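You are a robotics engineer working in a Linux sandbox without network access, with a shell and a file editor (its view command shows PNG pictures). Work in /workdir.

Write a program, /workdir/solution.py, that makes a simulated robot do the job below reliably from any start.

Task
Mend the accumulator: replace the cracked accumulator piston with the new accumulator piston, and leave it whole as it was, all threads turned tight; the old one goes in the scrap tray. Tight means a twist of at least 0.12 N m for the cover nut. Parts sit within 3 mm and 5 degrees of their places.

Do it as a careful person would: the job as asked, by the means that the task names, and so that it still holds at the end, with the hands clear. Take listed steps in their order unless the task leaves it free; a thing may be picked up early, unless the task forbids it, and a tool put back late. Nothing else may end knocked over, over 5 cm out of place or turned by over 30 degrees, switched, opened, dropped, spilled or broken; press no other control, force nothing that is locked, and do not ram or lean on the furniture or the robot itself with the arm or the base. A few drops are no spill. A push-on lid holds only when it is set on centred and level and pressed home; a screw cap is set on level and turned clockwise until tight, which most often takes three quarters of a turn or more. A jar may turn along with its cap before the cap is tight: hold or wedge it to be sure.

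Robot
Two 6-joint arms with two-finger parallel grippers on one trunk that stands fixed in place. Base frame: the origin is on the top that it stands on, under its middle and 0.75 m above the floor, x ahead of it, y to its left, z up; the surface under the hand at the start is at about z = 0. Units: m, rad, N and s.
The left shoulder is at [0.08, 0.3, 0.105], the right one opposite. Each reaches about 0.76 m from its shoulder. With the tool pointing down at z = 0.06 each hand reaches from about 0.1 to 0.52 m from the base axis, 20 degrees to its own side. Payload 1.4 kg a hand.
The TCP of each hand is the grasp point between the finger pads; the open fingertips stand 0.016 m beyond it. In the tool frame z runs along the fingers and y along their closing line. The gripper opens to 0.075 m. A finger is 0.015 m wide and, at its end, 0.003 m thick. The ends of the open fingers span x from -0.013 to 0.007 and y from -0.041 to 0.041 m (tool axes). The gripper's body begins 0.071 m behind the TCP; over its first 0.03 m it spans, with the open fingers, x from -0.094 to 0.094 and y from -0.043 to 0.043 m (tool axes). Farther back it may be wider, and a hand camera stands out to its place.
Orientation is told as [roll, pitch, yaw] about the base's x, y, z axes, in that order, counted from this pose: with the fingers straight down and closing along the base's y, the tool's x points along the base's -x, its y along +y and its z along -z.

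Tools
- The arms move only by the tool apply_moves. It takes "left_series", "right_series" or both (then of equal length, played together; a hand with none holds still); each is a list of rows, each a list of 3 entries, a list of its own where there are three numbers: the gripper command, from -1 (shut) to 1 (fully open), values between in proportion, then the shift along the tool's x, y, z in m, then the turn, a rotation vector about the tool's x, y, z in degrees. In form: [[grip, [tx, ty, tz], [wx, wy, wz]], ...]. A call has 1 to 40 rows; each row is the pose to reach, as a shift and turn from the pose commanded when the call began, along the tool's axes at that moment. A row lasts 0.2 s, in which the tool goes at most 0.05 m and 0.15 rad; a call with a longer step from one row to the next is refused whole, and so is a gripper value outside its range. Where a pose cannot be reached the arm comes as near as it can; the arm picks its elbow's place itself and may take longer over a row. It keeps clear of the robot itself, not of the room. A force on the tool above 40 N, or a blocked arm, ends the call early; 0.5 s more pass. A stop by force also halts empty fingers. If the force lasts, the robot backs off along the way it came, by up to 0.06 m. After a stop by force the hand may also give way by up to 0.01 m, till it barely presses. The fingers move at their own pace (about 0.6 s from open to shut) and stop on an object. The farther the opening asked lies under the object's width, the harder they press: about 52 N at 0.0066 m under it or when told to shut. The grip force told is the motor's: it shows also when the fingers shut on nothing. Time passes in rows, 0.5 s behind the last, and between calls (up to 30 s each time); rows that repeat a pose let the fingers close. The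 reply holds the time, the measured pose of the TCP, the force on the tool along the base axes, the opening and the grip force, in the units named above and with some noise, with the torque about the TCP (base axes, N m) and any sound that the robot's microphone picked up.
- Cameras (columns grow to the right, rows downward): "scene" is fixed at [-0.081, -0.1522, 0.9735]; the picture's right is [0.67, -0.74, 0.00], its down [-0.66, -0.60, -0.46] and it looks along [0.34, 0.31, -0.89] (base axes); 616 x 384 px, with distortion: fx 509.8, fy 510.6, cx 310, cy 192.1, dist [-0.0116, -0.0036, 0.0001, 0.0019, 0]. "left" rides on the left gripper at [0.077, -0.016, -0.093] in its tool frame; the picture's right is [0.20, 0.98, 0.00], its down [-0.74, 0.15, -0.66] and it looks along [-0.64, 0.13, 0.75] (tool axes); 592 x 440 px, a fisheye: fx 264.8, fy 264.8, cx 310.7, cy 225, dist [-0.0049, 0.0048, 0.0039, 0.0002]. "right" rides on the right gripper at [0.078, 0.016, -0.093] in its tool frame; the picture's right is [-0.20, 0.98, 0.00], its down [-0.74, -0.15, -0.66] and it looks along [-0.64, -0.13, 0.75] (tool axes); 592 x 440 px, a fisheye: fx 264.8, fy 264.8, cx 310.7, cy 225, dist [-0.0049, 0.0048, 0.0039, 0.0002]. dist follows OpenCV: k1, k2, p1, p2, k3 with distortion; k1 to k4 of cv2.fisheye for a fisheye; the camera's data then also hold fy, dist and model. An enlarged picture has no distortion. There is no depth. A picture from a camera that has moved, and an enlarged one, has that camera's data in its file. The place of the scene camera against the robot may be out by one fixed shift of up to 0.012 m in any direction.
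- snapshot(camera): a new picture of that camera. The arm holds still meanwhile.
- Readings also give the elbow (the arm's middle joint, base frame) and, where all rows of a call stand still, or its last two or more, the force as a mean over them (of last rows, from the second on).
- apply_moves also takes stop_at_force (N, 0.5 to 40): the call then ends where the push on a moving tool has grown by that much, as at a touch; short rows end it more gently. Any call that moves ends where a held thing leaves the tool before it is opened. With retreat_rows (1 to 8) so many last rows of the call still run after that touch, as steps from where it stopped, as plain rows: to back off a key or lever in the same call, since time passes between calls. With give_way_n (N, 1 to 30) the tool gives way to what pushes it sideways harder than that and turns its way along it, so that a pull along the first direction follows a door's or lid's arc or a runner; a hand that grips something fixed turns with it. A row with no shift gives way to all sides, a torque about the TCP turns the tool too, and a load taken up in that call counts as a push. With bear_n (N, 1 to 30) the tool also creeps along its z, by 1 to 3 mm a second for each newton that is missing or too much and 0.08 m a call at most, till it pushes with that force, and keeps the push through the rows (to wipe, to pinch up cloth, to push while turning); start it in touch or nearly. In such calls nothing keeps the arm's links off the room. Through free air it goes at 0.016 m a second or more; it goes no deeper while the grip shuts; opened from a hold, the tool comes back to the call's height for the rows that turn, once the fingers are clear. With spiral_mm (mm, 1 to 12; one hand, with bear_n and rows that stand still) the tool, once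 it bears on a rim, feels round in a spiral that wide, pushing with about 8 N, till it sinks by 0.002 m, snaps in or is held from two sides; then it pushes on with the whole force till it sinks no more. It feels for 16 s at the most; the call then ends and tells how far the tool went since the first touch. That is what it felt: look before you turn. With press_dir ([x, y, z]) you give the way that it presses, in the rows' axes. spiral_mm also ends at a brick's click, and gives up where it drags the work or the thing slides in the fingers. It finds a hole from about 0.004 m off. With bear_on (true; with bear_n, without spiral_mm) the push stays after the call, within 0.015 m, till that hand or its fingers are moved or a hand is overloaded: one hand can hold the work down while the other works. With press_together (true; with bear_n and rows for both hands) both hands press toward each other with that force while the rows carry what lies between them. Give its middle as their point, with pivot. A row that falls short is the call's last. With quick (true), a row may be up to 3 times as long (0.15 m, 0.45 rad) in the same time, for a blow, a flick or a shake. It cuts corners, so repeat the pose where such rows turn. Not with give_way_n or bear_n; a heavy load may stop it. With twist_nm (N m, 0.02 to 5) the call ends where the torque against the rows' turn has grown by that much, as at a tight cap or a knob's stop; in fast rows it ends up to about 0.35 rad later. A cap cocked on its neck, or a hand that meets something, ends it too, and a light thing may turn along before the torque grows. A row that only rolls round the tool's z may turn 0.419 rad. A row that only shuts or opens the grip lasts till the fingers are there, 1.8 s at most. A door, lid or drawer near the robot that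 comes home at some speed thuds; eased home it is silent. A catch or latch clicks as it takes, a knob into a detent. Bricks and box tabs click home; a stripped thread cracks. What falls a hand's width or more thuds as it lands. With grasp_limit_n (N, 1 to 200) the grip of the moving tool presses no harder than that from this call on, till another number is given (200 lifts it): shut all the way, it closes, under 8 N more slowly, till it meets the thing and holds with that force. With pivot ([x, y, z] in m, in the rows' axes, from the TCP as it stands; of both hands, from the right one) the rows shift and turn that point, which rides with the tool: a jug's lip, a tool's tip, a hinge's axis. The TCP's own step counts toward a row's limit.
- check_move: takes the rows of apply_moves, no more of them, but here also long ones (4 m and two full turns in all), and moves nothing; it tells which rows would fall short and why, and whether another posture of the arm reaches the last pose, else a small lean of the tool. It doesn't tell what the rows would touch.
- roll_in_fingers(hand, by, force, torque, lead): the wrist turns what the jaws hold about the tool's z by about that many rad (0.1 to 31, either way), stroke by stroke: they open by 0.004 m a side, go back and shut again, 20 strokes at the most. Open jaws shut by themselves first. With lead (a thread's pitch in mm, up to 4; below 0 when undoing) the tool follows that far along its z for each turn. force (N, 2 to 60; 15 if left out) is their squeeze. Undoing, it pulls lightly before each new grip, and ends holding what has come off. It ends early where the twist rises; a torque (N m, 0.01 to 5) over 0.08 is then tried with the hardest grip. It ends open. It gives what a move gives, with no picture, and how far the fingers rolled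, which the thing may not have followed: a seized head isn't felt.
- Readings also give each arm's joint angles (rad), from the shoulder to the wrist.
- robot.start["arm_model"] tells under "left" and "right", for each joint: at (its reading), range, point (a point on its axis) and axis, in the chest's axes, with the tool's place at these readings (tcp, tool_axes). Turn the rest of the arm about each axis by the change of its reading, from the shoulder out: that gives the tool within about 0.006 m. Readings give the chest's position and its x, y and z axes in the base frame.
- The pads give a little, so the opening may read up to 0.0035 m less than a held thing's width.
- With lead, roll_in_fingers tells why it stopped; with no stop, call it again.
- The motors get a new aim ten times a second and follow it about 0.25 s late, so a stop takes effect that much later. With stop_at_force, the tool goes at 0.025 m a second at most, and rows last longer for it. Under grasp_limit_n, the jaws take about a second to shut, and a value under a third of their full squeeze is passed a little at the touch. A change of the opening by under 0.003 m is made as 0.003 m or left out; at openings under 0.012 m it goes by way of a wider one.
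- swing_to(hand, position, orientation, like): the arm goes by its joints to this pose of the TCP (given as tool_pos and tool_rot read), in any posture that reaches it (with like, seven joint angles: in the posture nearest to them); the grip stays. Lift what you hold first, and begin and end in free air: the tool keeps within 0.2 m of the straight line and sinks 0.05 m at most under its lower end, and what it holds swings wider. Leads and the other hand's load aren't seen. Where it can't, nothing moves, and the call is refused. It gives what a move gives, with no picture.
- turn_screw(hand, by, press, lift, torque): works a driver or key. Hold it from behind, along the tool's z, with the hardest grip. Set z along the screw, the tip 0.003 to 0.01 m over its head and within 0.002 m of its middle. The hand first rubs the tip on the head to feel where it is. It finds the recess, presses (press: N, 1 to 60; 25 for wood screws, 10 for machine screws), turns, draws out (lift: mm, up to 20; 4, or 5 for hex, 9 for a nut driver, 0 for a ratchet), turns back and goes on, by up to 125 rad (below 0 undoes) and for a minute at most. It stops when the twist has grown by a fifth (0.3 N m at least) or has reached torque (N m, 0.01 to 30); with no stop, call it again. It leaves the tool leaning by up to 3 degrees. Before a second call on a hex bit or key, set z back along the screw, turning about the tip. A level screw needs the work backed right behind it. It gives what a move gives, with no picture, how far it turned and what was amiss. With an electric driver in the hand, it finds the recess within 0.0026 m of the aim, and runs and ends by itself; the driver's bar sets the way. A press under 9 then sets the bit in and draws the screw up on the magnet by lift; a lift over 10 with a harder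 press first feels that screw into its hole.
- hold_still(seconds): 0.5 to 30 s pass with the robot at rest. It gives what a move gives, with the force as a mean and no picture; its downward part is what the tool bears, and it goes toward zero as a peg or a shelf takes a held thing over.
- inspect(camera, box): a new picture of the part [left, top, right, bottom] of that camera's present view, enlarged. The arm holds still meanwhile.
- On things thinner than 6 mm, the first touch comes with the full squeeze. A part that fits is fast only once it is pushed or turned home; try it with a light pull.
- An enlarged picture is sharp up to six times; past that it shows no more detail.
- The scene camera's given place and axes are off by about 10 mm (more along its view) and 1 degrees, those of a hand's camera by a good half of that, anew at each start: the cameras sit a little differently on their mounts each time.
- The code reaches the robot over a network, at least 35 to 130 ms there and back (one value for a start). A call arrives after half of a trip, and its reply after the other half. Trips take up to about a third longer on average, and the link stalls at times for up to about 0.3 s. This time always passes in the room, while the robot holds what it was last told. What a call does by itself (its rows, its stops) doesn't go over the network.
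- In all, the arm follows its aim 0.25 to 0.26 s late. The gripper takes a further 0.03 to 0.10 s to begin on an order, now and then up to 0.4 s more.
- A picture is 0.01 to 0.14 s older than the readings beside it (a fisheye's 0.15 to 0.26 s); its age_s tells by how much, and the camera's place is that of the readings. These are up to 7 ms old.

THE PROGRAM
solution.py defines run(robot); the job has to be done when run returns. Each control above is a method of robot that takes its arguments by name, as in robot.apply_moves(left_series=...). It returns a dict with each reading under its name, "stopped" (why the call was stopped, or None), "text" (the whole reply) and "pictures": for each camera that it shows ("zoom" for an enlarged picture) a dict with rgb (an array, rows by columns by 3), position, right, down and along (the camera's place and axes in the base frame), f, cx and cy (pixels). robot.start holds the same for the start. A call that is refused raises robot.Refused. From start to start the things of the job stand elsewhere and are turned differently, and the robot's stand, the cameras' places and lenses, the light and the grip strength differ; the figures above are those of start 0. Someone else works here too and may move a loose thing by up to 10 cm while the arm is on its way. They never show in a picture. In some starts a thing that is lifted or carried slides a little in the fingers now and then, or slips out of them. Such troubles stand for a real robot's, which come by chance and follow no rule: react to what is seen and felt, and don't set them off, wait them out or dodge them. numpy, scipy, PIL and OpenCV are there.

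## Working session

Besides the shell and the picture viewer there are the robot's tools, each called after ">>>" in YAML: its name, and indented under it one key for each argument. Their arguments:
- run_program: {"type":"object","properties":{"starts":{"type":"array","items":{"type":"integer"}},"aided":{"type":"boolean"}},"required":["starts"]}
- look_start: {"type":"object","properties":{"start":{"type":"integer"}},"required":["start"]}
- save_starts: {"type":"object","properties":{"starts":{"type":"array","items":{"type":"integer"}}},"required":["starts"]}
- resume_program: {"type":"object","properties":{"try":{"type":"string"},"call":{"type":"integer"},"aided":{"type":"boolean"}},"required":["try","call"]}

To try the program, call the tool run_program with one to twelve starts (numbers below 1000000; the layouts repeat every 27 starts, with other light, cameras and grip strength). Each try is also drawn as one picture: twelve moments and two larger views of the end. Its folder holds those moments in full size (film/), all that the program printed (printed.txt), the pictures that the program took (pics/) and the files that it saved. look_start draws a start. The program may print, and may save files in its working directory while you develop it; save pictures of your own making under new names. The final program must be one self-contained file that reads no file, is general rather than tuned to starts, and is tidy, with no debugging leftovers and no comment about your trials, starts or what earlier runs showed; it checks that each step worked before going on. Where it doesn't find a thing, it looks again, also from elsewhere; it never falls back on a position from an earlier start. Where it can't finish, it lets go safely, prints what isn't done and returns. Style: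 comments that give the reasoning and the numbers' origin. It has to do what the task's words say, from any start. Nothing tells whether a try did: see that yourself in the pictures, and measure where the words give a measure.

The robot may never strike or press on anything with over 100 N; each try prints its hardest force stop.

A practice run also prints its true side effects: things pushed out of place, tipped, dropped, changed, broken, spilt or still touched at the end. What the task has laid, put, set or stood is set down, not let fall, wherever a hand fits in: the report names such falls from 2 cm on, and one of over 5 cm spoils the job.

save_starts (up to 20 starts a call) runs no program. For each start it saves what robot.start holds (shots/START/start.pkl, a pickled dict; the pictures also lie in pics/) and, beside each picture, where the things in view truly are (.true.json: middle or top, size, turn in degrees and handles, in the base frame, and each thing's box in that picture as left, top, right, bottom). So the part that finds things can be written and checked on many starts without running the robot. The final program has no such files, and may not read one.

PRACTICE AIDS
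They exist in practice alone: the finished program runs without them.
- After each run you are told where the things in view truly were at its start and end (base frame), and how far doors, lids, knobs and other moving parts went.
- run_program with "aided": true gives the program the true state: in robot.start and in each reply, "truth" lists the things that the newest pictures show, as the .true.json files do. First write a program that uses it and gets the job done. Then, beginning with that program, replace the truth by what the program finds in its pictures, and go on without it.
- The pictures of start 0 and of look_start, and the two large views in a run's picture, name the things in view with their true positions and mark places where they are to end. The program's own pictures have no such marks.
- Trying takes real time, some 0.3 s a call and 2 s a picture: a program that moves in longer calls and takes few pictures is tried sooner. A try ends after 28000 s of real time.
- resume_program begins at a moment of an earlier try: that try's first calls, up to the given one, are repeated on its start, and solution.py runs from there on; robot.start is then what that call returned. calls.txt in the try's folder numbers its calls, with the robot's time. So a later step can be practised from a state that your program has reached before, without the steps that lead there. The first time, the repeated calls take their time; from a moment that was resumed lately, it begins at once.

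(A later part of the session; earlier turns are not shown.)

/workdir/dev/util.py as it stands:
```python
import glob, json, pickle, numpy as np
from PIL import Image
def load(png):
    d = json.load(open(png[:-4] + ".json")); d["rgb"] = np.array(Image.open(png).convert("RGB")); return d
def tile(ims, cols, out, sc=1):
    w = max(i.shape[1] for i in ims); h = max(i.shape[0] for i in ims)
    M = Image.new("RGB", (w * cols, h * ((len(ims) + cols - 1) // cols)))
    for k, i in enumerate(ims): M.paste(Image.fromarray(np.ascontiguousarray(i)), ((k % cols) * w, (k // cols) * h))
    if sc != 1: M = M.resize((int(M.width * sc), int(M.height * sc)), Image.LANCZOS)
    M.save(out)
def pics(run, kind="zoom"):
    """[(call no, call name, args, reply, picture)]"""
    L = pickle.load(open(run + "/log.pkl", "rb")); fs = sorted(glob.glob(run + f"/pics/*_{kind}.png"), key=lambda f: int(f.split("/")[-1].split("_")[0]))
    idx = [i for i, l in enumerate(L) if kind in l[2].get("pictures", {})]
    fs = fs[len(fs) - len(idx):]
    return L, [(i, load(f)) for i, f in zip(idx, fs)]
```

View /workdir/runs/062_start233/film.png

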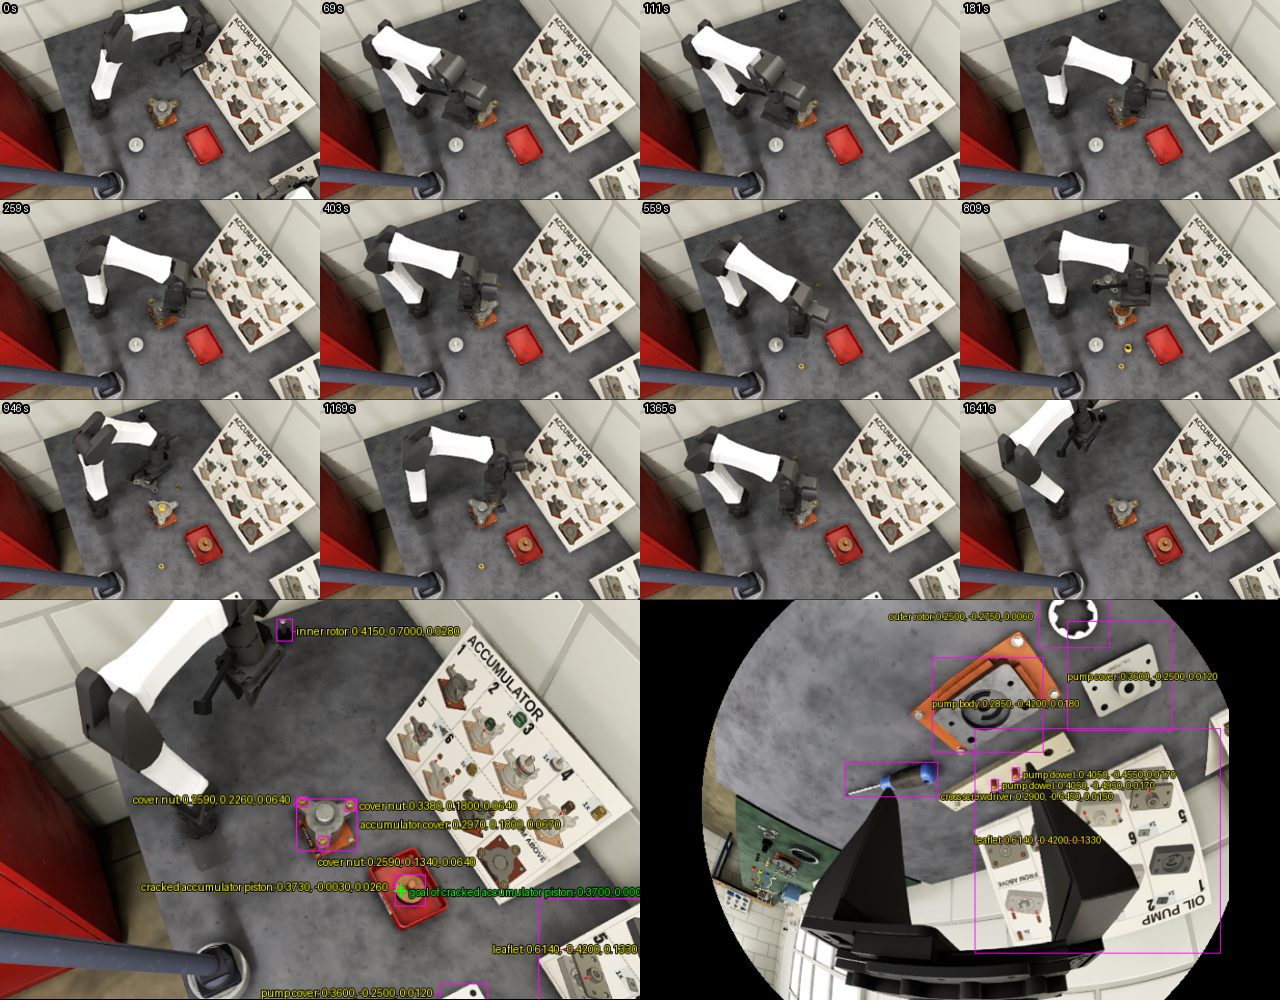

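```bash
cd /workdir && ls runs/062_start233 && for s in 225 233 234; do echo == $s; cat runs/062_start$s/printed.txt; head -5 runs/062_start$s/calls.txt; awk '{print $0}' runs/062_start$s/calls.txt | sed -E 's/[0-9.]+//g' | awk '{print $1,$2,$3}' | sort | uniq -c | sort -rn | head; done; cat dev/view.py
```

```text
calls.txt
film
film.png
pics
printed.txt
solution.py
== 225
Beginning anew with the cover nut: it does not go into its place.
The accumulator is mended and the cracked piston is in the scrap tray.
1 3.5 s apply_moves
2 7.2 s apply_moves
3 7.3 s check_move
4 8.3 s apply_moves
5 9.1 s swing_to
    802 s apply_moves 
    201 s inspect 
     59 s check_move 
      4 s swing_to 
== 233
Beginning anew with the cracked piston: it slipped from the fingers.
Beginning anew with the cover: it slipped from the fingers.
The accumulator is mended and the cracked piston is in the scrap tray.
1 3.7 s apply_moves
2 7.5 s apply_moves
3 7.6 s check_move
4 8.7 s apply_moves
5 9.5 s swing_to
    732 s apply_moves 
    177 s inspect 
     57 s check_move 
      6 s swing_to 
== 234
The accumulator is mended and the cracked piston is in the scrap tray.
1 3.7 s apply_moves
2 7.3 s apply_moves
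3 7.5 s check_move
4 8.6 s apply_moves
5 9.3 s swing_to
   1022 s apply_moves 
    219 s inspect 
    108 s check_move 
      4 s swing_to 
import sys; sys.path.insert(0,'/workdir/dev')
from util import *
import cv2
run='/workdir/runs/'+sys.argv[1]; ims=[]
calls=[int(l.split()[0]) for l in open(run+'/calls.txt') if 'inspect' in l]
fs=sorted(glob.glob(run+'/pics/*_zoom.png'),key=lambda f:int(f.split('/')[-1].split('_')[0])); F=dict(zip(calls[-len(fs):],fs)); print(len(calls),len(fs))
for n in sys.argv[2].split(','):
    im=np.array(Image.open(F[int(n)]).convert('RGB')); cv2.putText(im,n,(5,25),0,0.8,(0,255,0),2); ims.append(im)
tile(ims,int(sys.argv[3]) if len(sys.argv)>3 else 3,'/workdir/v/show.png',float(sys.argv[4]) if len(sys.argv)>4 else 0.8)
```

```bash
cd /workdir && ls runs/062_start233/film | head -30 && python3 - <<'EOF'
import glob, numpy as np, cv2
from PIL import Image
ims=[]
for s in range(224,236):
    fs=sorted(glob.glob(f'runs/062_start{s}/film/*'))
    sc=[f for f in fs if 'scene' in f] or fs
    im=np.array(Image.open(sc[-1]).convert('RGB'))
    im=cv2.resize(im,(520,324)); cv2.putText(im,str(s),(5,25),0,0.8,(0,255,0),2); ims.append(im)
Image.fromarray(np.vstack([np.hstack(ims[i:i+3]) for i in range(0,12,3)])).save('v/ends062.png')
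print(sc[-3:])
EOF
```

```text
00_0s.png
01_69s.png
02_111s.png
03_181s.png
04_259s.png
05_403s.png
06_559s.png
07_809s.png
08_946s.png
09_1169s.png
10_1365s.png
11_1641s.png
['runs/062_start235/film/09_1210s.png', 'runs/062_start235/film/10_1491s.png', 'runs/062_start235/film/11_1733s.png']
```

View /workdir/v/ends062.png

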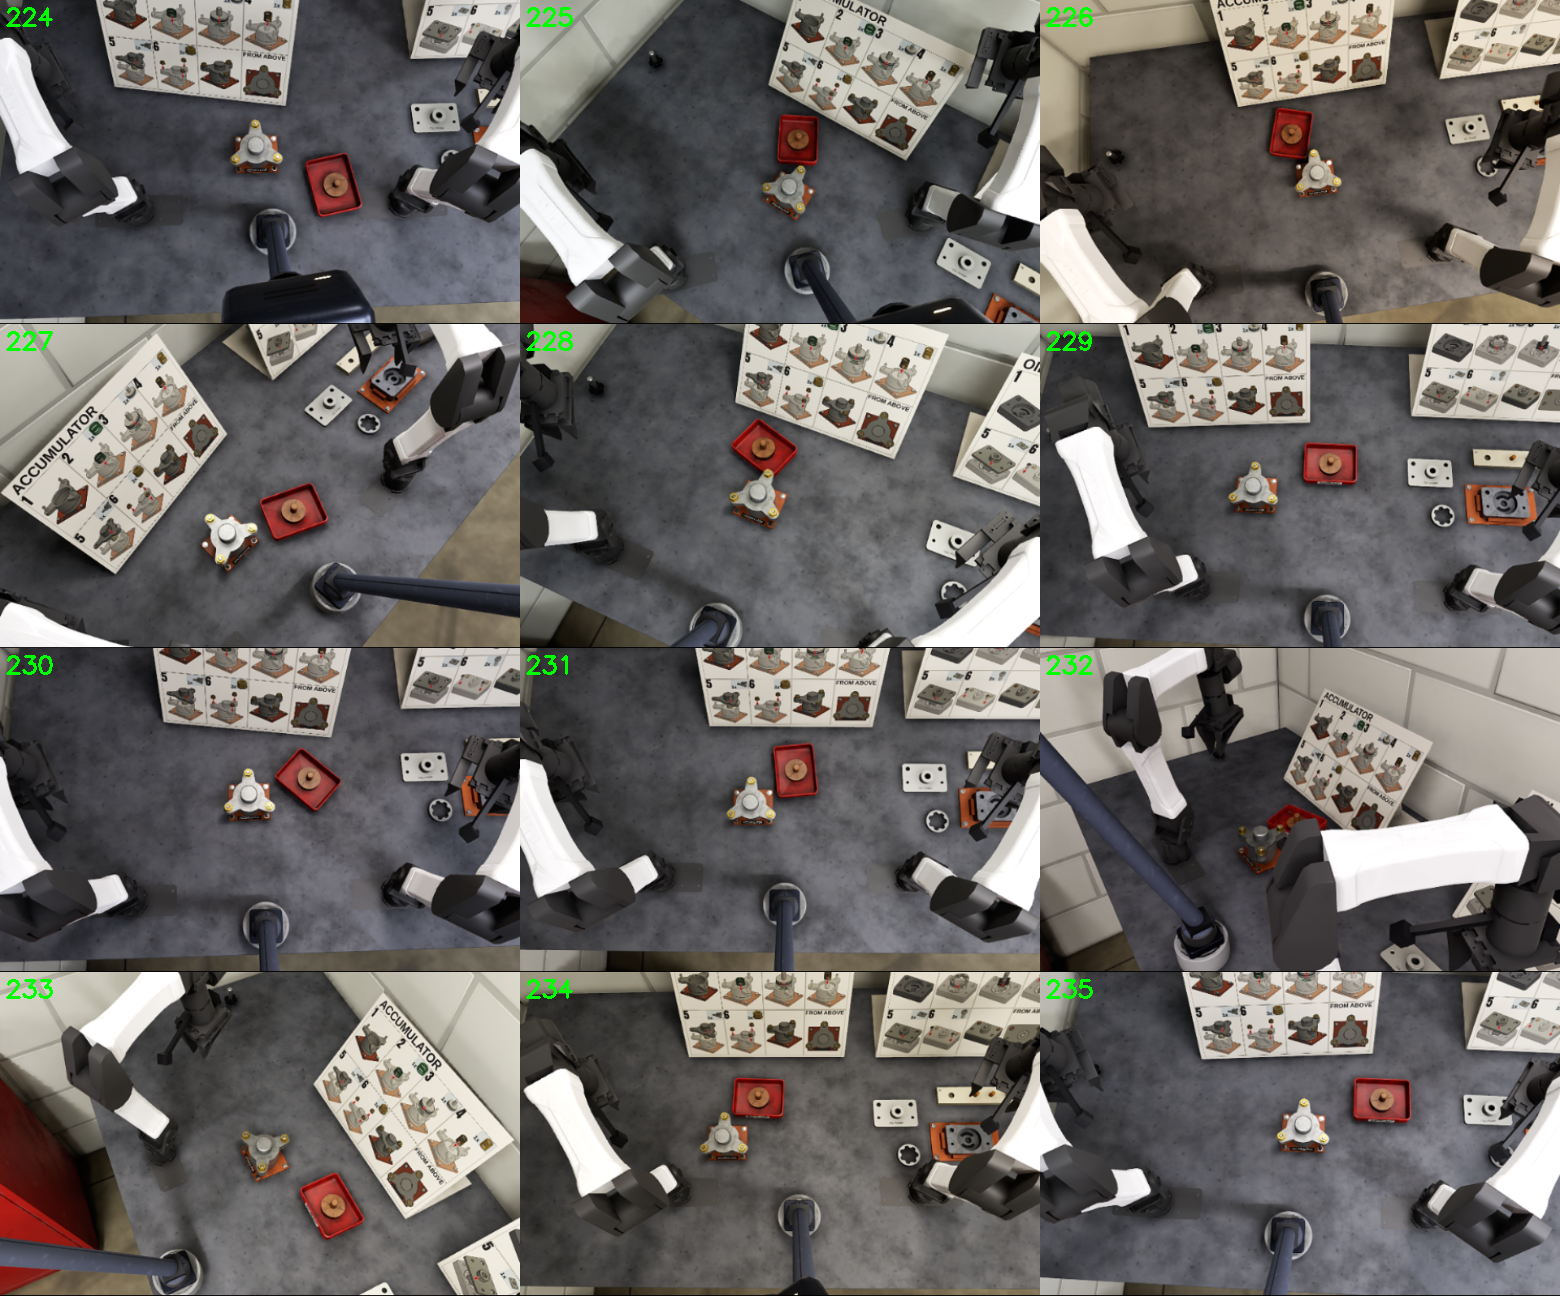

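```bash
cd /workdir && ls runs/062_start225/pics | wc -l; ls runs/062_start225/pics | tail -4; python3 - <<'EOF'
import glob, json, numpy as np
run='/workdir/runs/062_start225'
calls=[(int(l.split()[0]),float(l.split()[1])) for l in open(run+'/calls.txt') if 'inspect' in l]
fs=sorted(glob.glob(run+'/pics/*_zoom.png'),key=lambda f:int(f.split('/')[-1].split('_')[0]))
print(len(calls),len(fs))
out=[]
for (c,t),f in list(zip(calls[-len(fs):],fs)):
    j=json.load(open(f.replace('.png','.json')))
    if t>950: out.append(f"{c}@{t:.0f}:{np.round(np.array(j['position'])*1000).astype(int).tolist()}")
print(' '.join(out))
EOF
```

```text
408
989_zoom.json
989_zoom.png
991_zoom.json
991_zoom.png
201 201
547@952:[180, 200, 235] 551@957:[180, 198, 157] 553@960:[180, 197, 131] 560@971:[150, 68, 222] 564@977:[149, 65, 199] 568@984:[152, 67, 200] 572@990:[150, 66, 201] 575@994:[151, 66, 176] 579@999:[150, 70, 208] 582@1005:[246, 259, 236] 586@1010:[247, 262, 154] 588@1013:[250, 261, 125] 596@1025:[168, -80, 213] 600@1031:[166, -84, 189] 603@1035:[166, -85, 178] 607@1044:[163, -83, 189] 615@1058:[166, -84, 192] 622@1070:[164, -85, 189] 629@1082:[165, -85, 190] 636@1095:[164, -83, 189] 643@1107:[166, -84, 190] 650@1119:[165, -83, 186] 657@1131:[164, -84, 188] 664@1144:[164, -86, 187] 671@1160:[165, -83, 187] 678@1175:[165, -84, 186] 685@1191:[164, -85, 184] 696@1205:[164, -84, 184] 699@1212:[218, 303, 231] 703@1217:[215, 305, 154] 705@1220:[218, 305, 124] 714@1234:[144, 1, 209] 716@1237:[144, 0, 185] 719@1240:[144, 0, 175] 723@1249:[144, 0, 187] 731@1263:[146, -1, 189] 738@1276:[144, 1, 190] 745@1288:[144, 1, 189] 752@1300:[144, 1, 187] 759@1312:[142, 0, 187] 766@1324:[146, 1, 188] 773@1336:[145, 1, 186] 780@1348:[144, 0, 185] 787@1360:[144, 1, 183] 794@1375:[145, 1, 185] 801@1390:[146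, 0, 183] 812@1404:[143, 1, 184] 815@1410:[315, 284, 232] 820@1417:[315, 284, 151] 822@1420:[316, 284, 123] 831@1434:[69, -45, 205] 835@1441:[66, -44, 182] 838@1444:[67, -45, 176] 843@1452:[68, -45, 184] 846@1456:[66, -45, 183] 849@1460:[67, -44, 175] 852@1464:[69, -44, 184] 856@1470:[68, -44, 182] 860@1477:[68, -44, 180] 866@1486:[62, -45, 180] 870@1492:[65, -45, 183] 874@1498:[64, -45, 182] 877@1502:[66, -45, 175] 882@1510:[68, -43, 183] 884@1513:[65, -43, 182] 890@1522:[65, -46, 181] 893@1526:[66, -46, 182] 896@1530:[65, -45, 175] 900@1535:[69, -43, 184] 906@1544:[63, -46, 181] 909@1548:[66, -44, 174] 913@1554:[212, 155, 233] 916@1558:[210, 157, 142] 924@1568:[206, 160, 143] 927@1572:[212, 153, 235] 931@1577:[210, 154, 153] 933@1580:[210, 151, 123] 943@1594:[71, -44, 212] 947@1601:[70, -44, 189] 951@1607:[71, -44, 192] 955@1613:[70, -44, 192] 961@1622:[72, -44, 190] 964@1627:[71, -44, 192] 970@1636:[71, -45, 191] 973@1639:[71, -44, 182] 977@1648:[70, -44, 194] 984@1660:[70, -44, 192] 991@1672:[69, -44, 190] 998@1684:[70, -44, 190] 1005@1696:[68, -44, 190] 1012@1708:[72, -45, 190] 1019@1720:[70, -43, 189] 1026@1732:[71, -44, 188] 1033@1744:[69, -44, 187] 1040@1757:[69, -44, 186] 1047@1772:[69, -44, 187] 1054@1788:[70, -44, 185] 1065@1802:[71, -44, 186]
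```

```bash
cd /workdir && python3 dev/view.py 062_start225 835,838,843,849,877,896,909,947,973 3 0.8
```

```text
201 201
```

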